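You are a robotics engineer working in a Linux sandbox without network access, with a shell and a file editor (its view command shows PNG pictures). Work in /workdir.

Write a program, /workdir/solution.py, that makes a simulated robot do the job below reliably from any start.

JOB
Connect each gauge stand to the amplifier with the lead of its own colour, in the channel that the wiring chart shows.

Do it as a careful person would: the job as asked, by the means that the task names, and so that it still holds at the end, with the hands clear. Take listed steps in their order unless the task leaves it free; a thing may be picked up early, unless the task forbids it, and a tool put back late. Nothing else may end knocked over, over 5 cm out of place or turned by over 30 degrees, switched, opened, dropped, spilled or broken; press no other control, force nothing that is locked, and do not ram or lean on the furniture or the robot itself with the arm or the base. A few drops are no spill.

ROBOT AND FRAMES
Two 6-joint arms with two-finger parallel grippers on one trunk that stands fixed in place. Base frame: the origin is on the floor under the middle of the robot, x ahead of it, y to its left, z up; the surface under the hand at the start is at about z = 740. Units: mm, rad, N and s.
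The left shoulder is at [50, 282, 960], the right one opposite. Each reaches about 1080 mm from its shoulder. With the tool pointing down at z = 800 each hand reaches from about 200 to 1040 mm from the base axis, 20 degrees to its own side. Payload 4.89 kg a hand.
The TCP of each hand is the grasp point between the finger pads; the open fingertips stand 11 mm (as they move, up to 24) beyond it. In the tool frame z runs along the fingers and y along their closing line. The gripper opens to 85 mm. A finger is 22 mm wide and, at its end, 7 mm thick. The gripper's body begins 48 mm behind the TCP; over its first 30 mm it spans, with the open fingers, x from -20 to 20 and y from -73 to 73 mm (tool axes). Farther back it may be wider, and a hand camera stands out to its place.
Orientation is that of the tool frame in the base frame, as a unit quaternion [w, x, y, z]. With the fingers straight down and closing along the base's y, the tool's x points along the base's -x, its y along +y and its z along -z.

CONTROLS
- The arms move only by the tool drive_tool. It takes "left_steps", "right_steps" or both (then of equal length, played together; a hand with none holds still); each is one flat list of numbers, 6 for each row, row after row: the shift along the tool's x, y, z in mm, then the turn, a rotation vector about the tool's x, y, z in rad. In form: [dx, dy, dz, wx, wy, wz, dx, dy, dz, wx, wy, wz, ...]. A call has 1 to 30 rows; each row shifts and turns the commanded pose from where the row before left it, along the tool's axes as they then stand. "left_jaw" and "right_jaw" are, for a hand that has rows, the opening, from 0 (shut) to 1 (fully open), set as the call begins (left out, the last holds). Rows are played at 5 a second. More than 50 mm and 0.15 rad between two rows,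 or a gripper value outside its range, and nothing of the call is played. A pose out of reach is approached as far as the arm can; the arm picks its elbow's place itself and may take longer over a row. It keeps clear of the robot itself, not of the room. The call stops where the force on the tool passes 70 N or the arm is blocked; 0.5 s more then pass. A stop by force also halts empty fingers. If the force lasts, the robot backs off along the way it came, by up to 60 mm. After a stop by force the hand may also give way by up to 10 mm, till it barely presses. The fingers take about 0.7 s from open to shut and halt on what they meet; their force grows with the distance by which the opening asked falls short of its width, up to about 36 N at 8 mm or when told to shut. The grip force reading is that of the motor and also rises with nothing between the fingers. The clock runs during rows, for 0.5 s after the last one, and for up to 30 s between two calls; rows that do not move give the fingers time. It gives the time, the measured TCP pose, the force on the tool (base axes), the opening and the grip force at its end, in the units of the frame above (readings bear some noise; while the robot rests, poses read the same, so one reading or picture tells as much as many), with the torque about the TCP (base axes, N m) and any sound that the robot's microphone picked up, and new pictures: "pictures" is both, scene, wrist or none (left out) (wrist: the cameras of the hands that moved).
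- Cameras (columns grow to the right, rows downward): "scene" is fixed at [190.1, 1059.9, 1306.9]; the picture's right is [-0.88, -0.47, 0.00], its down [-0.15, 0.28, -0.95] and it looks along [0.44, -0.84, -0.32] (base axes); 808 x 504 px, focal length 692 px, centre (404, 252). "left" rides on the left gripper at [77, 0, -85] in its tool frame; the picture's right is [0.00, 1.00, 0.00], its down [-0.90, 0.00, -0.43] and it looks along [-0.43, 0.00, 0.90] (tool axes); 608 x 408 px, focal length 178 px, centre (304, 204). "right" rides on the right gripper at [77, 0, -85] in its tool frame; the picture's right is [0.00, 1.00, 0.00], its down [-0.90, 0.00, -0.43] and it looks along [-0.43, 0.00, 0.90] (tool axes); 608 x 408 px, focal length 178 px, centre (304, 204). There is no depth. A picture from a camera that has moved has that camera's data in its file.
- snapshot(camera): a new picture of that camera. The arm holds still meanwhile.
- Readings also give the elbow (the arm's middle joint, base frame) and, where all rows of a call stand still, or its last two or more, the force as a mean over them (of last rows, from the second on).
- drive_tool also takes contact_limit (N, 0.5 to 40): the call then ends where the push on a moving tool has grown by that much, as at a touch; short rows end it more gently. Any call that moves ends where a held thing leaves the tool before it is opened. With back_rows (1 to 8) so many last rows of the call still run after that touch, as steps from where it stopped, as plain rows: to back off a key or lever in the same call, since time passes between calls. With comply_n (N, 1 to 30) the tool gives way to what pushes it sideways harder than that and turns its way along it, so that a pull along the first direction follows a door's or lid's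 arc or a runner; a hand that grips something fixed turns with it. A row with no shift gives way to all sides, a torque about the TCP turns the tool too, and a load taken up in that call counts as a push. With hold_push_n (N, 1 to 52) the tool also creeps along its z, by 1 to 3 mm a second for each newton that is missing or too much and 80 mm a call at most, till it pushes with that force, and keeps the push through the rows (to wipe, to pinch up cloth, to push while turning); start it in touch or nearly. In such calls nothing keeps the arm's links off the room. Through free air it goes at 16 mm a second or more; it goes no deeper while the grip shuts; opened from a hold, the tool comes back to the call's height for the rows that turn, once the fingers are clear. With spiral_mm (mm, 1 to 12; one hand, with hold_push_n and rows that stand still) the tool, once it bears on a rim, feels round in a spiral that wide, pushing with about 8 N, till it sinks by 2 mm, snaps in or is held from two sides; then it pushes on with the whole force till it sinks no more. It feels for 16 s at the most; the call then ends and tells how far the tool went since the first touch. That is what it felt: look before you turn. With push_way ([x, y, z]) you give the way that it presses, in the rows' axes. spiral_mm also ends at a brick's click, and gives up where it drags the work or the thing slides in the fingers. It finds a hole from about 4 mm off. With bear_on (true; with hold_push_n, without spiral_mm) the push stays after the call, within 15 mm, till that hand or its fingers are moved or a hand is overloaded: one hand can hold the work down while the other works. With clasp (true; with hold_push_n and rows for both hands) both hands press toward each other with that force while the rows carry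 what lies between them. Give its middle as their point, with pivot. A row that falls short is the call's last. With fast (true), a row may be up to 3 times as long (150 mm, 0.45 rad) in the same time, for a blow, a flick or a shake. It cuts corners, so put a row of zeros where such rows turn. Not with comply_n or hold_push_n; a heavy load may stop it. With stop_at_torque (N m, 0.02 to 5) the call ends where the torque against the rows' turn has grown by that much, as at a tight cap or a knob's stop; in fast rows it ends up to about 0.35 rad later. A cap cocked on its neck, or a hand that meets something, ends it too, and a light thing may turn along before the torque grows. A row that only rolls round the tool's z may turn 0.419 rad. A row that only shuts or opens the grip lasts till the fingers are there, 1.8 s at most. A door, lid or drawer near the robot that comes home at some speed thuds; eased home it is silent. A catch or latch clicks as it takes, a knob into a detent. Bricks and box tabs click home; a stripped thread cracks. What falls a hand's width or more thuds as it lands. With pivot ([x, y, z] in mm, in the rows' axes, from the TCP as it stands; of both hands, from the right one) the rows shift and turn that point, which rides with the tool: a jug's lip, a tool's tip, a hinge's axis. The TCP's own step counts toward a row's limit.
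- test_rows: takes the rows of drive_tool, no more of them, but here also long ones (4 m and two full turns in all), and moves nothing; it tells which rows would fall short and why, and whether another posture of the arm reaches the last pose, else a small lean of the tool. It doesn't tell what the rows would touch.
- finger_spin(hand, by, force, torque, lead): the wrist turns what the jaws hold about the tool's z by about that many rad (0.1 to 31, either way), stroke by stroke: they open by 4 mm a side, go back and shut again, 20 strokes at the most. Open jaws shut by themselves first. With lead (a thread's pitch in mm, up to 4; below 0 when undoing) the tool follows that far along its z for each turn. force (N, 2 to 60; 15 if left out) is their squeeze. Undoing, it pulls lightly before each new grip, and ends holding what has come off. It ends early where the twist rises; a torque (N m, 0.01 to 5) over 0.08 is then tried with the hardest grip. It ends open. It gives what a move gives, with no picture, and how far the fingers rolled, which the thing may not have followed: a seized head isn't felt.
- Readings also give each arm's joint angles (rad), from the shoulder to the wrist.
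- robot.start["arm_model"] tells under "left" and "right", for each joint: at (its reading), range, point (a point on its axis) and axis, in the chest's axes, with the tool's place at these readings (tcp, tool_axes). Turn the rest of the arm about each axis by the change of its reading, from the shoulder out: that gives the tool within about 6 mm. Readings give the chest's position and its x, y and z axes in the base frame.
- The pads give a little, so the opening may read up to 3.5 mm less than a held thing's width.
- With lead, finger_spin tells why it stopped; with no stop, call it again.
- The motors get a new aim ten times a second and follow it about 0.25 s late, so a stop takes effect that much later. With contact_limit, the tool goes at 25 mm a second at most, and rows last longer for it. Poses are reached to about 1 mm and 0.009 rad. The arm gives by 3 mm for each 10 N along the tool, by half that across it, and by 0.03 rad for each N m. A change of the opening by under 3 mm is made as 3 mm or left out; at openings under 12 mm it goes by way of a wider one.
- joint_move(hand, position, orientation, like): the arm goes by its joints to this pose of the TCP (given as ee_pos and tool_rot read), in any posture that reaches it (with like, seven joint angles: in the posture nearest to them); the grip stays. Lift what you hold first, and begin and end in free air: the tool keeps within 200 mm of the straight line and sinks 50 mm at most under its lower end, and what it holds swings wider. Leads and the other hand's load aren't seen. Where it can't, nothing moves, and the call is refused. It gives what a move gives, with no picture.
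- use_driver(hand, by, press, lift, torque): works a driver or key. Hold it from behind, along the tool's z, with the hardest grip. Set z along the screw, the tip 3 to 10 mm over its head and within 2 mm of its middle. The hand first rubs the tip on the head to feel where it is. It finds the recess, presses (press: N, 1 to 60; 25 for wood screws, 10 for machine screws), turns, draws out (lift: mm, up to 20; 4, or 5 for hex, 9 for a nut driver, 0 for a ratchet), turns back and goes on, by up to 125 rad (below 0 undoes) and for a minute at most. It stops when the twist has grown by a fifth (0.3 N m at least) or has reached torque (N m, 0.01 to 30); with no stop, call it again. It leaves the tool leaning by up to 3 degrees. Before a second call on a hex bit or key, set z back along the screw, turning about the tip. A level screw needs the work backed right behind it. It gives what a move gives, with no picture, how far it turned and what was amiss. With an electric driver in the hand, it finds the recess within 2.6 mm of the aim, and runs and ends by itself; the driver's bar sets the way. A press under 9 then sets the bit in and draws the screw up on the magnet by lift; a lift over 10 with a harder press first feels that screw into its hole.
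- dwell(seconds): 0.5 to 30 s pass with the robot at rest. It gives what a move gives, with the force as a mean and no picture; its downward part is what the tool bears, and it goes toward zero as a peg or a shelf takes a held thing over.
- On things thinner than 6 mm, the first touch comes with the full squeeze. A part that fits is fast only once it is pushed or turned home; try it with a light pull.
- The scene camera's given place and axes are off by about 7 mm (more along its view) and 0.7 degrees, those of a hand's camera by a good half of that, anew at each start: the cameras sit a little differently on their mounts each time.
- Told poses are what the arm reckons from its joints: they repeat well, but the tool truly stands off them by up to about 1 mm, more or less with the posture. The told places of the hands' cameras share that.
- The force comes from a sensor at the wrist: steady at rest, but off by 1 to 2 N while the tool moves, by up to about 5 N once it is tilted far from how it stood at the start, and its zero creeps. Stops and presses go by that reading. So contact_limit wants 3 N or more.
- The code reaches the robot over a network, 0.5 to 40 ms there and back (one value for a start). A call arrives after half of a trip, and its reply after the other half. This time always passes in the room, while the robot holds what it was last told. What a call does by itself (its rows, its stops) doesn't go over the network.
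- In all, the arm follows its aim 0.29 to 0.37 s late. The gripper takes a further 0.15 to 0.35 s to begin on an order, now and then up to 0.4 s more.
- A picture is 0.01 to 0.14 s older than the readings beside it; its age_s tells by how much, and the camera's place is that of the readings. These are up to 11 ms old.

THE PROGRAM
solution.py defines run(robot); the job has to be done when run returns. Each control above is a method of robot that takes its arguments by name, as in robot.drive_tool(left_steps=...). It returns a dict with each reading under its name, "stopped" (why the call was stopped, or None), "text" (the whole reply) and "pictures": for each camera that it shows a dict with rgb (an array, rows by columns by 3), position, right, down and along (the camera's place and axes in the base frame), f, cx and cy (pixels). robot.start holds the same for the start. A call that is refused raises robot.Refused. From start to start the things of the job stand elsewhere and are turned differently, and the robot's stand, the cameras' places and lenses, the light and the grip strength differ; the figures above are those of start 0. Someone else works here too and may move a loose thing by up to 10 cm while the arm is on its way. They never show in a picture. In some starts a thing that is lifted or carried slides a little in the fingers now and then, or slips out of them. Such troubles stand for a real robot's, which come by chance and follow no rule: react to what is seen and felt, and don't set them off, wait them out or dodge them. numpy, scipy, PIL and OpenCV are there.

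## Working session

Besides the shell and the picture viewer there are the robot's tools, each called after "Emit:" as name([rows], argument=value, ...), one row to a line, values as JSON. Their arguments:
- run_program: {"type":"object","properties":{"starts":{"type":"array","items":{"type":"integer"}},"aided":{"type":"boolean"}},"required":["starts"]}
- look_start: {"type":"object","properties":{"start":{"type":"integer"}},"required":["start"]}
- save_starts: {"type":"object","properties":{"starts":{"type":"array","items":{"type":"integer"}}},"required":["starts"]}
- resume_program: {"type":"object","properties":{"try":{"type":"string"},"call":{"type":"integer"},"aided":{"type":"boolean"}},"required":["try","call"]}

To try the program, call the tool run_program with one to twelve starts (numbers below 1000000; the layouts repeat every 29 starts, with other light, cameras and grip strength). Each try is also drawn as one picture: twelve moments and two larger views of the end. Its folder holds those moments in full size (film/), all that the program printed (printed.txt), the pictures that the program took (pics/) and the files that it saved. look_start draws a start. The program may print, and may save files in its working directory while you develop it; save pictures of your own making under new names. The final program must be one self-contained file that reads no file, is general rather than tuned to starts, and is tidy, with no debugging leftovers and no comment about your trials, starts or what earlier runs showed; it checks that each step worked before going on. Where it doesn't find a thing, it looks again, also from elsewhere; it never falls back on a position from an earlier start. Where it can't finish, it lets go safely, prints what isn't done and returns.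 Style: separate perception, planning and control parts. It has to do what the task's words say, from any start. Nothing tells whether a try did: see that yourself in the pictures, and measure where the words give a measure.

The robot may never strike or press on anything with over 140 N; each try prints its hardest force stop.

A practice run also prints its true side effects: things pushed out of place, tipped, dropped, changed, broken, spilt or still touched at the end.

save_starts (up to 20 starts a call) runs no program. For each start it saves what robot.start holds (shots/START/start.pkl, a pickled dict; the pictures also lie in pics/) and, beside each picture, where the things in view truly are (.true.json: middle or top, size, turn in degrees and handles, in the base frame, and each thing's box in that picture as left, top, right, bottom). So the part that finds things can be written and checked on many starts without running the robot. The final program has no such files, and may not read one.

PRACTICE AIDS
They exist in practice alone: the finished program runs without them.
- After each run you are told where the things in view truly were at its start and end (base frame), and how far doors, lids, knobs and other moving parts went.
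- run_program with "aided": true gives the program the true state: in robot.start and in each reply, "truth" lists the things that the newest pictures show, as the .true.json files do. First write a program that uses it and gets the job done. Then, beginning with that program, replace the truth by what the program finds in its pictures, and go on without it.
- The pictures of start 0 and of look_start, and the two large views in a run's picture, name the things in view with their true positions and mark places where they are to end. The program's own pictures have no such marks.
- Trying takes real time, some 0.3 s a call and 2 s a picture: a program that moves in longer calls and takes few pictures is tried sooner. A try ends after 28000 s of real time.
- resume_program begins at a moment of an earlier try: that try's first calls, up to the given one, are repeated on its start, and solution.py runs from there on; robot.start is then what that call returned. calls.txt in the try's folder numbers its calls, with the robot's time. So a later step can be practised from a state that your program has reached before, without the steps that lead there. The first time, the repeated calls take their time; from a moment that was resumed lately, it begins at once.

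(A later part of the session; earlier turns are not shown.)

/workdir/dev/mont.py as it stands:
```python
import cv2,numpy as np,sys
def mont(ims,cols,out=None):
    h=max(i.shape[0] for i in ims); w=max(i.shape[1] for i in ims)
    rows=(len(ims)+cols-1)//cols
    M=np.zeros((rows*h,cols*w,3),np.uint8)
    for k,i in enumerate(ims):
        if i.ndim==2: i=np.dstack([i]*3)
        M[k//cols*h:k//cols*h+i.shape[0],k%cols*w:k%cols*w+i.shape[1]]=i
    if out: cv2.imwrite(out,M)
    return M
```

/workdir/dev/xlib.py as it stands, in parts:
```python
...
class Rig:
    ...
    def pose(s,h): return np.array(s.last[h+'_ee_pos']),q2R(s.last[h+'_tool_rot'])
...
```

View /workdir/dev/m0.png

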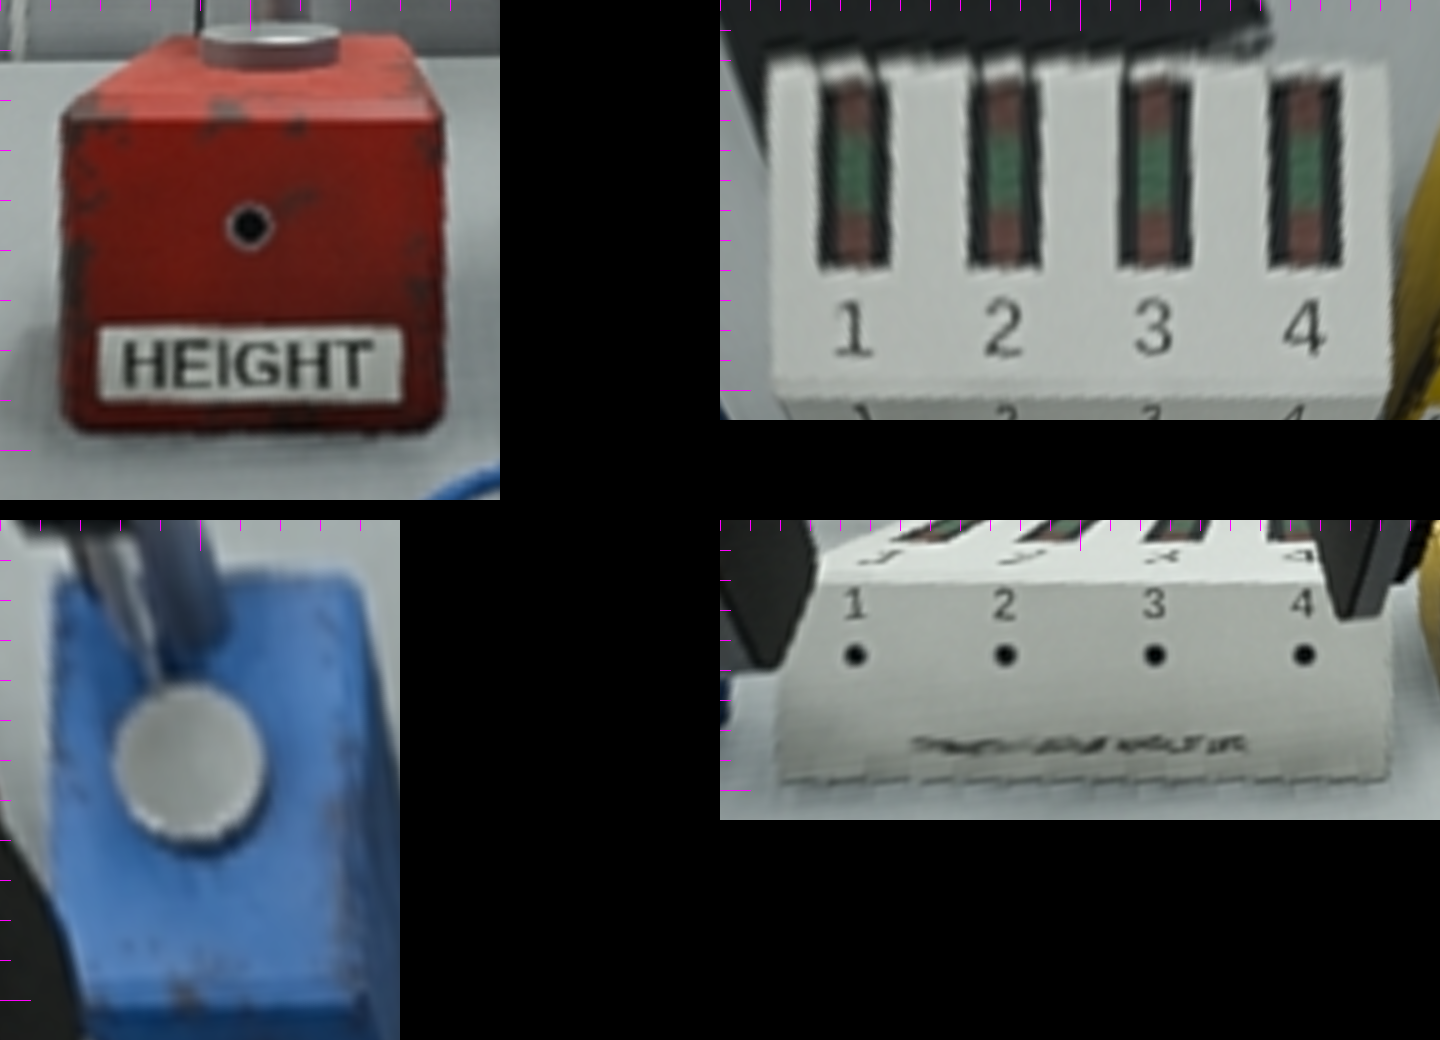

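```bash
mkdir -p /workdir/dev/parts; cd /workdir/dev/parts; cat > p0_head.py <<'E'
"""Wire four gauge stands to the amplifier as the wiring chart shows.

The file has four parts: perception (pictures to places), planning (places to
grips and routes), control (guarded arm moves) and the job that joins them.
Lengths are in mm, angles in rad and forces in N, all in the base frame.
"""
import itertools
import math
from dataclasses import dataclass, field, replace

import cv2
import numpy as np
from scipy import ndimage, optimize
from scipy.spatial.transform import Rotation

# ----------------------------------------------------------------------------
# Dimensions and geometry
# ----------------------------------------------------------------------------

rad = math.radians
UP = np.array([0.0, 0.0, 1.0])
SIDES = {"left": 1, "right": -1}
HUES = {"red": 2, "yellow": 48, "green": 122, "blue": 213}
AMPLIFIER = "amplifier"

BENCH = 740.0
SOCKET_HEIGHT = 45.0
CHANNEL_OFFSETS = (75.0, 25.0, -25.0, -75.0)    # channels 1 to 4, to the left
BOX_DEPTH = 110.0
BARREL_RADIUS, BARREL_HALF = 7.0, 17.5
PIN_RADIUS, PIN_TIP = 3.0, 45.5                 # along a plug, from its barrel's middle
BOOT_END = -27.5
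CORD_RADIUS = 2.3
CAMERA_PLACE = np.array([77.0, 0.0, -85.0])     # tool frame


def heading(yaw):
    return np.array([math.cos(yaw), math.sin(yaw), 0.0])


def level_axes(yaw):
    """Columns: ahead, left and up for something that is turned by yaw."""
    return np.column_stack([heading(yaw), heading(yaw + math.pi / 2), UP])


def wrap(angle):
    return (angle + math.pi) % (2 * math.pi) - math.pi


def turn_matrix(vector):
    return Rotation.from_rotvec(vector).as_matrix()


def turn_vector(matrix):
    return Rotation.from_matrix(matrix).as_rotvec()


def tool_axes(yaw, tilt):
    """Fingers point down, swung forward by tilt toward yaw; the camera trails."""
    z = math.sin(tilt) * heading(yaw) - math.cos(tilt) * UP
    x = -math.cos(tilt) * heading(yaw) - math.sin(tilt) * UP
    return np.column_stack([x, np.cross(z, x), z])


def lattice(*axes):
    return np.array(list(itertools.product(*axes)), float)


def fingertip(opening):
    """How far the fingertips stand beyond the TCP."""
    return 24.0 - 0.92 * (57.15 - math.sqrt(57.15 ** 2 - (opening / 2 - 4.9) ** 2))


def gripper_balls(opening):
    """The hand with its camera as balls: rows of x, y, z, radius (tool frame)."""
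    tip, inner = fingertip(opening), opening / 2
    joint = np.array([inner + 25.0, tip - 49.0])
    knuckle = np.array([56.0 + 0.08 * opening, -64.0 - 0.27 * opening])
    half = [(x, inner + 3.5, tip - back, 3.5) for x in (-7.5, 0, 7.5) for back in (3.5, 10)]
    half += [(x, inner + 7.0, tip - back, 7.0) for x in (-5, 5) for back in (18, 27, 36)]
    half += [(x, inner + 15.0, tip - 42.0, 7.0) for x in (-6, 6)]
    for share in np.linspace(0, 1, 5):
        half += [(x, *(joint + share * (knuckle - joint)), 8.0) for x in (-6, 6)]
        half += [(x, inner + 8.0 + share * (5.0 - inner), tip - 46.0 - 50.0 * share, 8.0)
                 for x in (-12, 12)]
    half += [(0, 22.0, -72.0, 23.0), (0, 42.0, -84.0, 14.0)]
    balls = half + [(x, -y, z, r) for x, y, z, r in half]
    balls += [(0, 0, z, 42.0) for z in range(-110, -280, -28)]
    balls += [(88.0, 0, -100.0, 32.0), (55.0, 0, -115.0, 20.0)]
    return np.array(balls, float)


@dataclass
class Pose:
    position: np.ndarray
    axes: np.ndarray

    def moved(self, shift):
        return Pose(self.position + shift, self.axes)

    def to_base(self, points):
        return self.position + np.asarray(points) @ self.axes.T

    def to_tool(self, points):
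        return (np.asarray(points) - self.position) @ self.axes

    def toward(self, other, share):
        turn = turn_matrix(share * turn_vector(self.axes.T @ other.axes))
        return Pose(self.position + share * (other.position - self.position), self.axes @ turn)

    def gap(self, other):
        """Distance and angle to another pose."""
        return (np.linalg.norm(other.position - self.position),
                np.linalg.norm(turn_vector(self.axes.T @ other.axes)))


@dataclass
class Box:
    """A gauge stand (named by its colour) or the amplifier.

    x, y is the middle of its front face; yaw is the way that a plug goes in.
    """
    name: str
    x: float
    y: float
    yaw: float

    @property
    def half_width(self):
        return 105.0 if self.name == AMPLIFIER else 40.0

    @property
    def offsets(self):
        return CHANNEL_OFFSETS if self.name == AMPLIFIER else (0.0,)

    def place(self, points):
        """From (into the box, to the left, above the bench) to the base frame."""
        return np.array([self.x, self.y, BENCH]) + np.asarray(points) @ level_axes(self.yaw).T

    def local(self, points):
        return (np.asarray(points) - [self.x, self.y, BENCH]) @ level_axes(self.yaw)

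    def socket(self, index=0):
        return self.place([0.0, self.offsets[index], SOCKET_HEIGHT])

    def blocks(self):
        """Its solid parts, each as lowest and highest corner in its own frame."""
        body = ((0, -self.half_width, 0), (BOX_DEPTH, self.half_width, 72))
        return [body] if self.name == AMPLIFIER else [body, ((26, -38, 70), (BOX_DEPTH, 24, 192))]


@dataclass
class Plug:
    """A plug: the middle of its barrel and the way that its pin points."""
    colour: str
    centre: np.ndarray
    axis: np.ndarray
    score: float = 0.0

    @property
    def yaw(self):
        return math.atan2(self.axis[1], self.axis[0])

    def along(self, distance):
        return self.centre + np.multiply.outer(distance, self.axis)


E
cat > p1_picture.py <<'E'
# ----------------------------------------------------------------------------
# Perception: pictures
# ----------------------------------------------------------------------------

class Picture:
    """A hand camera's picture, white-balanced, with its projection.

    mount is the camera's live correction: a shift and a turn in its own axes.
    """

    def __init__(self, data, hand, tool, opening, mount):
        self.hand, self.tool, self.opening, self.mount = hand, tool, opening, mount
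        self.told_position = np.array(data["position"], float)
        told = np.array([data["right"], data["down"], data["along"]], float)
        self.told_axes = Rotation.from_matrix(told).as_matrix()
        self.f = data["f"]
        self.middle = np.array([data["cx"], data["cy"]]) - 0.5
        self.rgb = self._balanced(np.asarray(data["rgb"], np.float32))
        self.bright = self.rgb.max(axis=2)
        self.pale = self.rgb.min(axis=2)
        self.colour, self.chroma = self._colours()
        self.clear = self._not_gripper()

    @staticmethod
    def _balanced(rgb):
        """Scale the channels so that the grey bench and walls come out as 1."""
        pixels = cv2.blur(rgb, (5, 5))[::4, ::4].reshape(-1, 3)
        high = pixels.max(axis=1)
        greyish = high - pixels.min(axis=1) < 0.3 * high
        lit = greyish & (high >= np.percentile(high[greyish], 65))
        return rgb / np.median(pixels[lit], axis=0).astype(np.float32)

    def _colours(self):
        """For each lead colour: how surely a pixel has it, and how much of it."""
        smooth = cv2.GaussianBlur(self.rgb, (0, 0), 0.6)
        hue = cv2.cvtColor(cv2.GaussianBlur(self.rgb, (0, 0), 0.8), cv2.COLOR_RGB2HSV)[..., 0]
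        spread = smooth.max(axis=2) - smooth.min(axis=2)
        vivid = np.clip((spread / (smooth.max(axis=2) + 0.15) - 0.09) / 0.16, 0, 1)
        colour, chroma = {}, {}
        for name, middle in HUES.items():
            off = np.abs((hue - middle + 180) % 360 - 180)
            window = np.clip(((24 if name in ("red", "yellow") else 40) - off) / 8, 0, 1)
            colour[name], chroma[name] = vivid * window, spread * window
        return colour, chroma

    def _not_gripper(self):
        balls = gripper_balls(self.opening)
        pixels, depth = self.project(self.tool.to_base(balls[:, :3]))
        slack = 2.5 if self.mount.any() else 7.0
        mask = np.ones(self.bright.shape, np.float32)
        for (u, v), z, radius in zip(pixels, depth, balls[:, 3]):
            if z > radius + 10:
                cv2.circle(mask, (round(u), round(v)), round((radius + slack) * self.f / z), 0, -1)
        mask[round(self.middle[1] + 0.6 * self.f):] = 0
        return mask

    def frame(self, mount=None):
        """The camera's place and its axes (rows: right, down, along)."""
        mount = self.mount if mount is None else mount
        return (self.told_position + mount[:3] @ self.told_axes,
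                turn_matrix(mount[3:]) @ self.told_axes)

    @property
    def eye(self):
        return self.frame()[0]

    def project(self, points, mount=None):
        position, axes = self.frame(mount)
        local = (np.asarray(points) - position) @ axes.T
        depth = local[..., 2]
        pixels = local[..., :2] * self.f / np.maximum(depth, 1.0)[..., None] + self.middle
        return pixels, depth

    def ray(self, pixels):
        flat = (np.asarray(pixels, float) - self.middle) / self.f
        return np.concatenate([flat, np.ones_like(flat[..., :1])], axis=-1) @ self.frame()[1]

    def on_level(self, pixels, height):
        ray = self.ray(pixels)
        return self.eye + ray * ((height - self.eye[2]) / ray[..., 2:])

    @staticmethod
    def read(layer, pixels, outside=0.0):
        where = np.moveaxis(np.asarray(pixels)[..., ::-1], -1, 0)
        return ndimage.map_coordinates(layer, where, order=1, cval=outside)

    def sample(self, layer, points):
        return self.read(layer, self.project(points)[0])

    def hull_mask(self, points, grow=0):
        """The pixels that the convex hull of some points covers."""
        mask = np.zeros(self.bright.shape, np.uint8)
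        pixels, depth = self.project(points)
        if (depth > 10).sum() >= 3:
            hull = cv2.convexHull(np.clip(pixels[depth > 10], -5000, 5000).round().astype(np.int32))
            cv2.fillConvexPoly(mask, hull, 1)
            if grow:
                cv2.polylines(mask, [hull], True, 1, 2 * grow + 1)
        return mask > 0


def polish(score, start, steps, rounds=60):
    """Climb to the nearest peak of score; steps gives the scale of each unknown."""
    steps = np.asarray(steps, float)
    simplex = np.vstack([np.zeros(len(steps)), np.eye(len(steps))])
    best = optimize.minimize(lambda x: -score(start + x * steps), simplex[0], method="Nelder-Mead",
                             options={"initial_simplex": simplex, "xatol": 0.03, "fatol": 1e-4,
                                      "maxfev": rounds * len(steps)})
    return start + best.x * steps, -best.fun


E
cat > p2_boxes.py <<'E'
# ----------------------------------------------------------------------------
# Perception: stands, amplifier and sockets
# ----------------------------------------------------------------------------

def box_pattern(picture, name):
    """What a box looks like: groups of (layer, points in its own frame, weight)."""
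    if name == AMPLIFIER:
        dark = np.clip((0.95 - picture.bright) / 0.3, 0, 1) * picture.clear
        white = np.clip((picture.pale - 0.7) / 0.25, 0, 1) * picture.clear
        rows = (50, 62, 74, 86, 96)
        meters = [y + d for y in CHANNEL_OFFSETS for d in (-7, 0, 7)]
        strips = [y + d for y in (-50, 0, 50) for d in (-6, 0, 6)] + [-98, -93, 93, 98]
        return [(dark, lattice(rows, meters, [72]), 0.4),
                (white, lattice(rows, strips, [72]), 0.3),
                (white, lattice([7, 35], range(-95, 96, 10), [72]), 0.3)]
    paint = picture.colour[name] * picture.clear
    label = (1 - picture.colour[name]) * np.clip(picture.pale / 0.35, 0, 1) * picture.clear
    across = range(-32, 33, 8)
    around = np.vstack([lattice([-6], across, [0]), lattice(range(10, 101, 15), [-47, 47], [70])])
    return [(paint, lattice([0], across, [29, 36, 55, 63]), 0.3),
            (paint, np.vstack([lattice([8, 18], across, [70]),
                               lattice(range(30, 101, 10), [-32, -26, 26, 32], [70])]), 0.3),
            (label, lattice([0], range(-27, 28, 6), [12, 17, 22]), 0.4),
            (paint, around, -0.3)]


def pattern_scores(picture, pattern, places):
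    """How well a pattern fits at each of the places (rows of x, y, yaw)."""
    cos, sin = np.cos(places[:, 2:]), np.sin(places[:, 2:])
    total = 0.0
    for layer, points, weight in pattern:
        ahead, left, height = points.T
        world = np.stack(np.broadcast_arrays(places[:, :1] + cos * ahead - sin * left,
                                             places[:, 1:2] + sin * ahead + cos * left,
                                             BENCH + height), axis=-1)
        total = total + weight * picture.sample(layer, world).mean(axis=1)
    return total


def box_seeds(picture, name):
    """Rough places of the front face, from blobs of paint or from the dark meters."""
    if name == AMPLIFIER:
        spots = lattice(np.arange(680, 1030, 9), np.arange(-330, 331, 7), rad(1) * np.arange(-24, 25, 12))
        thinned = [(layer, points[::4], weight) for layer, points, weight in box_pattern(picture, name)]
        scores = pattern_scores(picture, thinned, spots)
        seeds = []
        for spot in spots[np.argsort(-scores)[:60], :2]:
            if all(np.linalg.norm(spot - other) > 20 for other in seeds):
                seeds.append(spot)
        return seeds[:4]
    solid = cv2.morphologyEx((picture.colour[name] * picture.clear > 0.5).astype(np.uint8),
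                             cv2.MORPH_OPEN, np.ones((5, 5), np.uint8))
    _, _, stats, centres = cv2.connectedComponentsWithStats(solid)
    seeds = []
    for index in 1 + np.argsort(-stats[1:, cv2.CC_STAT_AREA])[:5]:
        spot = picture.on_level(centres[index], BENCH + 55)
        if picture.ray(centres[index])[2] < 0 and 600 < spot[0] < 1150 and abs(spot[1]) < 750:
            seeds.append(spot[:2] - [20, 0])
    return seeds[:2]


def find_box(picture, name):
    """The best fit of a stand or the amplifier in one picture: (box, score)."""
    pattern = box_pattern(picture, name)
    reach = 12 if name == AMPLIFIER else 48
    shifts = np.arange(-reach, reach + 1, 6)
    best = (None, 0.0)
    for x, y in box_seeds(picture, name):
        places = lattice(x + shifts, y + shifts, rad(1) * np.arange(-40, 41, 10))
        start = places[np.argmax(pattern_scores(picture, pattern, places))]
        place, score = polish(lambda p: pattern_scores(picture, pattern, p[None])[0], start, (3, 3, 0.08))
        if score > best[1]:
            best = (Box(name, *place), score)
    return best


def find_boxes(pictures, names, least=0.7):
    """The named boxes that the pictures show, each from its best picture."""
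    found = {}
    for name in names:
        fits = [(*find_box(picture, name), picture) for picture in pictures]
        ranked = [(score - np.linalg.norm(box.socket() - picture.eye) / 3000, index)
                  for index, (box, score, picture) in enumerate(fits) if score > least]
        if ranked:
            found[name] = fits[max(ranked)[1]][0]
    return found


def find_socket(picture, box, index, window):
    """The pixel of a socket's black disc within window mm of its place, or None."""
    sight = picture.eye - box.socket(index)
    distance = np.linalg.norm(sight)
    if distance > 430 or -sight @ heading(box.yaw) < 0.42 * distance:
        return None
    step = 0.4
    marks = np.arange(-window - 10, window + 10 + step, step)
    up, left = np.meshgrid(marks, marks, indexing="ij")
    pixels, _ = picture.project(box.place(
        np.stack([0 * up, box.offsets[index] + left, SOCKET_HEIGHT + up], axis=-1)))
    patch = picture.read(picture.bright, pixels)
    core = cv2.GaussianBlur(patch, (0, 0), 1.7 / step)
    ring = [np.roll(core, (round(7.5 / step * math.sin(a)), round(7.5 / step * math.cos(a))), (0, 1))
            for a in np.arange(8) * math.pi / 4]
    contrast = 1 - core / (np.sort(ring, axis=0)[1] + 0.02)
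    contrast[np.hypot(up, left) > window] = 0
    contrast[cv2.erode(picture.read(picture.clear, pixels), np.ones((31, 31))) < 0.99] = 0
    peak = np.unravel_index(np.argmax(contrast), contrast.shape)
    if contrast[peak] < 0.3:
        return None
    spot = np.array([up[peak], left[peak]])
    level = core[peak] / (1 - contrast[peak])
    darkness = np.clip(0.5 * (level + core[peak]) + 0.1 * level - patch, 0, None)
    for _ in range(4):
        weight = darkness * np.clip(5.5 - np.hypot(up - spot[0], left - spot[1]), 0, 1)
        spot = np.array([(weight * up).sum(), (weight * left).sum()]) / weight.sum()
    return picture.project(box.place([0, box.offsets[index] + spot[1], SOCKET_HEIGHT + spot[0]]))[0]


def sight_sockets(pictures, boxes, window):
    """Every socket that the pictures show: (picture, box name, index, pixel)."""
    sightings = []
    for picture, box in itertools.product(pictures, boxes.values()):
        for index in range(len(box.offsets)):
            pixel = find_socket(picture, box, index, window)
            if pixel is not None:
                sightings.append((picture, box.name, index, pixel))
    return sightings


def calibrate(pictures, boxes, mounts):
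    """Adjust camera mounts and boxes together till all socket sightings agree.

    Changes boxes and mounts in place; gives the sightings that fit.
    """
    hands, names = list(mounts), list(boxes)
    rough = np.array([(box.x, box.y, box.yaw) for box in boxes.values()])
    spread = np.r_[np.tile([5, 5, 5, 0.01, 0.01, 0.01], 2), np.tile([15, 15, 0.1], len(names)),
                   np.full(3 * len(pictures), 0.35)]
    centre = np.r_[np.zeros(12), rough.ravel(), np.zeros(3 * len(pictures))]

    def unpack(x):
        placed = x[12:12 + rough.size].reshape(-1, 3)
        return (dict(zip(hands, x[:12].reshape(2, 6))),
                {name: Box(name, *place) for name, place in zip(names, placed)},
                x[12 + rough.size:].reshape(-1, 3))

    def misses(x, sightings):
        mount, box, play = unpack(x)
        out = []
        for picture, slack in zip(pictures, play):
            own = [s for s in sightings if s[0] is picture]
            if own:
                points = np.array([box[name].socket(index) for _, name, index, _ in own]) + slack
                out.append(picture.project(points, mount[picture.hand])[0] - [s[3] for s in own])
        return np.vstack(out)

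    def residuals(x, sightings, noise):
        miss = misses(x, sightings) / noise
        size = np.linalg.norm(miss, axis=1, keepdims=True) + 1e-9
        return np.r_[(miss * np.sqrt(4 * np.log1p(size ** 2 / 4)) / size).ravel(), (x - centre) / spread]

    x, good = centre.copy(), []
    for window, noise in ((16, 2.0), (8, 0.5), (3, 0.15)):
        sightings = sight_sockets(pictures, boxes, window)
        if not sightings:
            break
        x = optimize.least_squares(residuals, x, x_scale=spread, args=(sightings, noise), max_nfev=25).x
        mount, box, _ = unpack(x)
        boxes.update(box)
        for hand in hands:
            mounts[hand][:] = mount[hand]
        good = [s for s, miss in zip(sightings, misses(x, sightings)) if np.linalg.norm(miss) < 0.7]
    return good


def stand_yaw(pictures, stand):
    """A stand's turn about its socket, from the edges of its label and its top."""
    across, depths = np.arange(-27, 28, 3.0), np.arange(12, 100, 4.0)
    # Each edge: points on it and the way across it toward the paint.
    label = [(lattice([0], across, [24.7]), (0, 0, 1)), (lattice([0], across, [9.7]), (0, 0, -1))]
    yaws = stand.yaw + rad(0.25) * np.arange(-60, 61)
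    scores = np.zeros(len(yaws))
    for picture in pictures:
        eye = stand.local(picture.eye)
        distance = np.linalg.norm(eye - [0, 0, SOCKET_HEIGHT])
        if distance > 420 or -eye[0] < 0.4 * distance:
            continue
        edges = list(label)
        for side in (1, -1):
            if side * eye[1] < 0:
                edges.append((lattice(depths, [side * 38], [68]), (0, -side, 0)))
        paint = picture.colour[stand.name]
        for points, way in edges:
            step = np.array(way) * 1.1 * distance / picture.f
            tones = []
            for yaw in yaws:
                turned = replace(stand, yaw=yaw)
                inner, outer = (picture.project(turned.place(points + s * step))[0] for s in (1, -1))
                seen = picture.read(picture.clear, outer) * picture.read(picture.clear, inner)
                change = picture.read(picture.pale, outer) - picture.read(picture.pale, inner)
                tones.append((seen * np.clip(change, 0, None) * picture.read(paint, inner)).sum())
            scores += np.array(tones) / distance
    return yaws[np.argmax(ndimage.gaussian_filter1d(scores, 3))] if scores.any() else stand.yaw


E
cd ..; cat > build.sh <<'E'
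#!/bin/bash
cd /workdir/dev; cat parts/p*.py > sol.py
E
chmod +x build.sh; ./build.sh; cat > t1.py <<'E'
import pickle,glob,time,sys
from sol import *
def q2R(q): return Rotation.from_quat([q[1],q[2],q[3],q[0]]).as_matrix()
def load(d):
    log=pickle.load(open(d+'/log.pkl','rb')); mounts={h:np.zeros(6) for h in SIDES}; P={}; T={}
    for tag,r in log:
        for t in r.get('truth',[]): T[(t['name'],tuple(t['centre']))]=t
        P[tag]=[Picture(r['pictures'][h],h,Pose(np.array(r[h+'_ee_pos']),q2R(r[h+'_tool_rot'])),r[h+'_grip_width'],mounts[h]) for h in SIDES]
    return P,mounts,list(T.values())
def err(b,T):
    best=None
    for t in T:
        if 'gauge' in t['name']:
            a=rad(t['yaw']+90); c=np.array(t['centre'])-55*heading(a); e=(b.x-c[0],b.y-c[1],np.degrees(b.yaw-a))
            if best is None or np.hypot(*e[:2])<np.hypot(*best[:2]): best=e
    return '%s(%.1f %.1f %.1f)'%(b.name[0],*best) if np.hypot(*best[:2])<40 else b.name[0]+'?'
if __name__=='__main__':
  for d in sorted(glob.glob('../runs/008_*')):
    P,mounts,T=load(d); t=time.time()
    print(d,[[round(find_box(p,n)[1],2) for n in [AMPLIFIER,*HUES]] for p in P['far']])
    boxes=find_boxes(P['far'],[AMPLIFIER,*HUES]); print('  ',*[err(b,T) for b in boxes.values()],'%.1fs'%(time.time()-t))
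    pics=sum([P[k] for k in ('far','v0','v1','v2','v3')],[]); t=time.time()
    good=calibrate(pics,boxes,mounts)
    for n in HUES: boxes[n].yaw=stand_yaw(pics,boxes[n])
    print('  ',*[err(b,T) for b in boxes.values()],'%.1fs'%(time.time()-t),[sum(s[0] is p for s in good) for p in pics],[sum(s[1]==n for s in good) for n in boxes])
    print('  ',*[np.r_[m[:3],np.degrees(m[3:])].round(1) for m in mounts.values()])
    pickle.dump((boxes,mounts),open(d+'/cal.pkl','wb'))
E
python3 t1.py 2>&1 | sed 's/np.float64//g'
```

```text
../runs/008_start13 [[(1.0), (0.86), (0.83), (0.79), (0.98)], [(1.0), (0.82), (0.97), (0.99), (0.89)]]
   a(-7.3 7.0 -0.5) r(-2.0 -7.2 0.4) y(-6.0 -4.6 -0.8) g(-4.3 -3.6 -0.8) b(-0.3 2.2 -1.0) 1.4s
   a(-1.3 0.5 -0.0) r(-1.3 0.7 0.4) y(-1.4 -0.8 1.4) g(-0.5 0.5 0.2) b(-1.8 0.2 0.5) 1.4s [5, 4, 6, 6, 4, 4, 2, 6, 4, 6] [31, 3, 5, 4, 4]
   [-0.3  1.3 -6.2  0.1 -0.1  0.3] [ 2.4  0.9  5.   0.2 -0.2  0.1]
../runs/008_start16 [[(1.0), (0.86), (0.86), (0.81), (0.96)], [(0.98), (0.84), (0.94), (0.95), (0.86)]]
   a(3.9 -3.1 -0.2) r(-0.3 5.0 0.2) y(-33.7 -12.5 4.5) g(-4.2 1.2 0.2) b(1.1 2.7 -1.0) 1.5s
   a(-1.4 -0.3 -0.2) r(-1.8 -0.9 -0.1) y(-2.0 -0.8 -0.5) g(-1.5 0.1 0.2) b(-1.5 -0.6 -0.5) 1.4s [3, 0, 6, 6, 4, 5, 4, 5, 5, 5] [27, 3, 4, 4, 5]
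   [-2.5 -2.7  7.9  0.  -0.1 -0. ] [  0.9   3.4 -10.5   0.    0.1  -0.4]
../runs/008_start2 [[(1.0), (0.95), (0.82), (0.79), (0.88)], [(1.0), (0.9), (0.89), (0.88), (0.9)]]
   a(-1.4 4.1 -0.5) r(-5.0 0.6 1.8) y(-1.6 2.1 1.7) g(-0.7 3.8 2.0) b(1.6 -2.1 2.2) 1.4s
   a(-1.6 0.2 -0.1) r(-1.4 -0.8 -0.2) y(-0.9 -0.0 -0.6) g(-1.2 -0.1 -0.7) b(-1.3 0.0 -0.8) 1.3s [3, 6, 6, 6, 4, 3, 5, 3, 5, 4] [27, 5, 5, 3, 5]
   [-0.5  2.   2.6 -0.1 -0.  -0.1] [-1.  -1.5  1.3  0.1  0.1  0.1]
../runs/008_start22 [[(1.0), (0.93), (0.9), (0.85), (0.92)], [(1.0), (0.8), (0.91), (0.98), (0.8)]]
   a(1.1 3.2 1.0) r(-1.9 -3.1 -1.1) y(-6.2 -1.8 -0.0) g(-4.3 -2.9 0.8) b(-0.1 0.2 -1.2) 1.4s
   a(-1.4 1.3 -0.3) r(-1.3 0.2 -0.6) y(-1.7 0.4 -0.5) g(-3.0 0.9 0.5) b(-1.9 0.9 0.3) 1.2s [2, 1, 6, 6, 3, 4, 1, 5, 3, 5] [26, 2, 4, 2, 2]
   [-3.1  1.5 -5.8 -0.1 -0.  -0.4] [ 0.6  1.6  1.2 -0.  -0.2 -0. ]
../runs/008_start30 [[(1.0), (0.98), (0.81), (0.85), (0.97)], [(1.0), (0.87), (0.93), (0.96), (0.88)]]
   a(1.8 -2.7 0.8) r(2.2 0.9 -3.6) y(-3.7 -4.6 2.5) g(-0.1 4.6 1.1) b(2.5 2.6 0.5) 1.4s
   a(-1.6 -0.2 -0.0) r(-1.7 0.1 -0.3) y(-1.2 0.0 0.5) g(-1.9 0.0 0.8) b(-1.6 0.0 -1.0) 1.4s [4, 5, 6, 6, 5, 5, 5, 5, 5, 5] [32, 5, 5, 4, 5]
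   [ 1.2 -1.5 -1.2 -0.1  0.1  0.1] [ 0.8 -0.8 -7.9  0.4  0.1 -0.4]
../runs/008_start8 [[(1.0), (1.0), (0.84), (0.65), (0.94)], [(1.0), (0.82), (0.96), (0.92), (0.91)]]
   a(3.8 -0.8 -1.5) r(7.1 0.7 -0.4) y(2.4 -2.0 -0.3) g(4.9 -2.6 1.5) b(7.9 4.2 1.9) 1.4s
   a(-1.2 -0.6 -0.1) r(-0.6 0.2 0.1) y(-1.5 0.1 0.7) g(-1.4 0.1 0.8) b(-0.7 -0.2 -0.6) 1.3s [3, 6, 5, 6, 4, 4, 2, 3, 5, 6] [29, 3, 5, 3, 4]
   [ 0.5 -1.3 -8.3 -0.2  0.3 -0.1] [ 0.5 -2.9 -2.5  0.1 -0.3 -0.1]
```

```bash
cd /workdir/dev; python3 - <<'E'
s=open('parts/p2_boxes.py').read()
s=s.replace("""    return [(paint, lattice([0], across, [29, 36, 55, 63]), 0.3),
            (paint, np.vstack([lattice([8, 18], across, [70]),
                               lattice(range(30, 101, 10), [-32, -26, 26, 32], [70])]), 0.3),
            (label, lattice([0], range(-27, 28, 6), [12, 17, 22]), 0.4),
""","""    frame = np.vstack([lattice([0], across, [6]), lattice([0], [-34, 34], [10, 15, 20, 25])])
    return [(paint, lattice([0], across, [29, 36, 55, 63]), 0.25),
            (paint, np.vstack([lattice([8, 18], across, [70]),
                               lattice(range(30, 101, 10), [-32, -26, 26, 32], [70])]), 0.25),
            (paint, frame, 0.2),
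            (label, lattice([0], range(-27, 28, 6), [12, 17, 22]), 0.3),
""")
open('parts/p2_boxes.py','w').write(s)
E
cat > parts/p3_chart.py <<'E'
# ----------------------------------------------------------------------------
# Perception: the wiring chart
# ----------------------------------------------------------------------------

# The chart's layout, with the rows 100 apart and each colour bar starting at 0.
ARROW_TIP, DIGIT_MIDDLE = 420, 645
DIGIT_STROKES = {
    1: [[(-14, -19), (-6, -22), (4, -30), (4, 30)]],
    2: [[(-13, -16), (-10, -26), (0, -30), (10, -26), (13, -15), (8, -2), (-6, 15), (-13, 29), (16, 29)]],
    3: [[(-13, -18), (-9, -27), (0, -30), (10, -26), (12, -15), (8, -4), (-2, -1)],
        [(-2, -1), (9, 3), (13, 15), (10, 26), (0, 30), (-10, 26), (-13, 17)]],
    4: [[(8, 30), (8, -30), (3, -30), (-16, 13), (18, 13)]],
}


def upright_view(picture):
    """Pixel maps of a level, upright view along the hand's heading."""
    ahead = picture.frame()[1][2]
    up, left = np.mgrid[0.8:-0.55:-1 / 400, 1.1:-1.1:-1 / 400]
    rays = np.stack([np.ones_like(up), left, up], axis=-1) @ level_axes(math.atan2(ahead[1], ahead[0])).T
    return picture.project(picture.eye + 500 * rays)[0]


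def chart_bars(paint):
    """Blobs shaped like a bar with an arrow: (start, tip, height) in the upright view."""
    count, labels, stats, _ = cv2.connectedComponentsWithStats((paint > 0.3).astype(np.uint8))
    bars = []
    for index in range(1, count):
        x, y, width, height, area = stats[index]
        if area < 250 or width < 2 * height:
            continue
        blob = labels[y:y + height, x:x + width] == index
        top, bottom = blob.argmax(axis=0), height - blob[::-1].argmax(axis=0)
        tall = np.flatnonzero(bottom - top > 0.75 * np.percentile(bottom - top, 80))
        size = np.median((bottom - top)[tall])
        tall = tall[tall < tall[0] + 4 * size]
        if not 4.2 < width / size < 8.5:
            continue
        middle = y + (top + bottom - 1) / 2
        line = np.polyfit(tall, middle[tall], 1)
        bars.append((np.array([x + tall[0], np.polyval(line, tall[0])]),
                     np.array([x + width - 1, middle[-4:].mean()]), size))
    return bars


def chart_rows(picture, view):
    """The colours from top to bottom, and the map from chart to upright view."""
    choices = [chart_bars(picture.read(picture.colour[name], view)) for name in HUES]
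    layout = np.array([(x, 100 * row) for row in range(4) for x in (0, ARROW_TIP)], np.float32)
    best = (np.inf, None, None)
    for bars in itertools.product(*choices):
        order = np.argsort([bar[0][1] for bar in bars])
        marks = np.array([end for index in order for end in bars[index][:2]], np.float32)
        mapping = cv2.getAffineTransform(layout[[0, 1, 6]], marks[[0, 1, 6]])
        miss = np.abs(cv2.transform(layout[None], mapping)[0] - marks).max() / bars[0][2]
        if miss < min(best[0], 1.5):
            best = (miss, [list(HUES)[index] for index in order], cv2.findHomography(layout, marks)[0])
    return best[1:]


def digit_scores(ink):
    """How well each of the digits 1 to 4 fits somewhere in a patch."""
    scores = []
    for strokes in DIGIT_STROKES.values():
        fits = []
        for stretch, slant in itertools.product((0.85, 1.0, 1.2), (-0.15, 0.0, 0.15)):
            shape = np.zeros((88, 72), np.uint8)
            lines = [(np.array(stroke) @ [[stretch, 0], [slant, 1]] + (36, 44)).round().astype(np.int32)
                     for stroke in strokes]
            cv2.polylines(shape, lines, False, 255, 11, cv2.LINE_AA)
            shape = cv2.GaussianBlur(shape.astype(np.float32), (0, 0), 3.5)
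            fits.append(cv2.matchTemplate(ink, shape, cv2.TM_CCOEFF_NORMED).max())
        scores.append(max(fits))
    return scores


def read_chart(picture):
    """For each colour, how well each channel number fits; None if no chart shows."""
    view = upright_view(picture)
    colours, mapping = chart_rows(picture, view)
    if colours is None:
        return None
    grey = picture.read(picture.rgb.mean(axis=2), view)
    scores = {}
    for row, colour in enumerate(colours):
        down, right = np.mgrid[-66:66, -90:90].astype(np.float32)
        cell = np.stack([right + DIGIT_MIDDLE, down + 100 * row], axis=-1)
        ink = -picture.read(grey, cv2.perspectiveTransform(cell, mapping))
        scores[colour] = np.array(digit_scores(ink))
    return scores


def wiring_from(readings):
    """Colour to channel index, if the readings leave no doubt; else None."""
    if not readings:
        return None
    scores = {colour: np.mean([reading[colour] for reading in readings], axis=0) for colour in HUES}
    wiring = {colour: int(np.argmax(fit)) for colour, fit in scores.items()}
    sure = all(fit.max() > 0.65 and fit.max() - np.sort(fit)[-2] > 0.04 for fit in scores.values())
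    return wiring if sure and len(set(wiring.values())) == len(HUES) else None


E
./build.sh; cat > t2.py <<'E'
from t1 import *
from mont import *
ims=[]
for d in sorted(glob.glob('../runs/008_*')):
    P,mounts,T=load(d)
    print(d,*[err(b,T) for b in find_boxes(P['far'],[AMPLIFIER,*HUES]).values()])
    for p in P['chart']:
        view=upright_view(p); c,H=chart_rows(p,view)
        up=np.dstack([p.read(p.rgb[...,k],view) for k in (2,1,0)])
        if c is None: print('none'); ims.append(cv2.resize(np.clip(up*200,0,255).astype(np.uint8),None,fx=.5,fy=.5)); continue
        dn,r=np.mgrid[-80:380:2,-40:760:2].astype(np.float32)
        q=cv2.perspectiveTransform(np.stack([r,dn],-1),H)
        im=np.clip(cv2.remap(up,q[...,0],q[...,1],1)*200,0,255).astype(np.uint8)
        for k in range(4): cv2.rectangle(im,((DIGIT_MIDDLE+40-20)//2,(k*100+80-36)//2),((DIGIT_MIDDLE+40+20)//2,(k*100+80+36)//2),(0,0,255))
        ims.append(im); r=read_chart(p); print('  ',wiring_from([r]),*[v.round(2) for v in r.values()])
mont(ims,4,'m0.png')
E
python3 t2.py
```

```text
../runs/008_start13 a(-7.3 7.0 -0.5) r(0.2 -1.5 -0.5) y(-5.1 -5.3 0.4) g(-3.5 -3.6 -1.0) b(-0.7 1.8 -0.7)
   {'red': 1, 'yellow': 0, 'green': 2, 'blue': 3} [0.66 0.95 0.77 0.65] [0.73 0.73 0.81 0.89] [0.95 0.81 0.82 0.75] [0.72 0.8  0.95 0.7 ]
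   {'red': 1, 'yellow': 0, 'green': 2, 'blue': 3} [0.66 0.96 0.78 0.67] [0.77 0.71 0.8  0.88] [0.95 0.79 0.81 0.76] [0.71 0.79 0.93 0.71]
../runs/008_start16 a(3.9 -3.1 -0.2) r(0.3 5.0 0.3) y(-4.5 -5.5 1.5) g(-4.0 1.1 0.3) b(0.3 2.2 -0.6)
none
   {'red': 1, 'yellow': 0, 'green': 2, 'blue': 3} [0.6  0.92 0.73 0.63] [0.73 0.68 0.75 0.84] [0.93 0.77 0.79 0.73] [0.69 0.76 0.91 0.68]
../runs/008_start2 a(-1.4 4.1 -0.5) r(-3.8 1.0 0.7) y(-0.4 2.2 1.4) g(0.4 3.5 2.8) b(-3.3 -0.1 0.6)
none
   {'red': 1, 'yellow': 0, 'green': 2, 'blue': 3} [0.62 0.94 0.74 0.65] [0.75 0.71 0.79 0.84] [0.94 0.77 0.79 0.74] [0.69 0.77 0.93 0.69]
../runs/008_start22 a(1.1 3.2 1.0) r(-1.5 -2.8 -1.3) y(-4.2 -2.9 0.8) g(-3.3 -1.9 0.4) b(0.1 1.9 -1.0)
none
   {'red': 1, 'yellow': 0, 'green': 2, 'blue': 3} [0.63 0.95 0.76 0.64] [0.73 0.7  0.78 0.86] [0.94 0.78 0.8  0.75] [0.7  0.77 0.93 0.7 ]
../runs/008_start30 a(1.8 -2.7 0.8) r(3.3 0.8 -1.9) y(-0.9 -1.0 0.2) g(0.4 3.3 1.2) b(3.1 -0.4 0.4)
none
   {'red': 1, 'yellow': 0, 'green': 2, 'blue': 3} [0.64 0.96 0.76 0.65] [0.78 0.7  0.78 0.88] [0.95 0.78 0.8  0.74] [0.71 0.78 0.92 0.7 ]
../runs/008_start8 a(3.8 -0.8 -1.5) r(8.1 0.5 0.5) y(3.8 -2.9 0.2) g(5.6 -3.0 1.5) b(9.7 2.1 0.5)
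   {'red': 1, 'yellow': 0, 'green': 2, 'blue': 3} [0.73 0.97 0.81 0.69] [0.8  0.73 0.83 0.92] [0.96 0.82 0.83 0.79] [0.73 0.82 0.94 0.73]
   {'red': 1, 'yellow': 0, 'green': 2, 'blue': 3} [0.62 0.95 0.76 0.65] [0.76 0.71 0.78 0.87] [0.96 0.8  0.82 0.76] [0.7  0.78 0.93 0.7 ]
```

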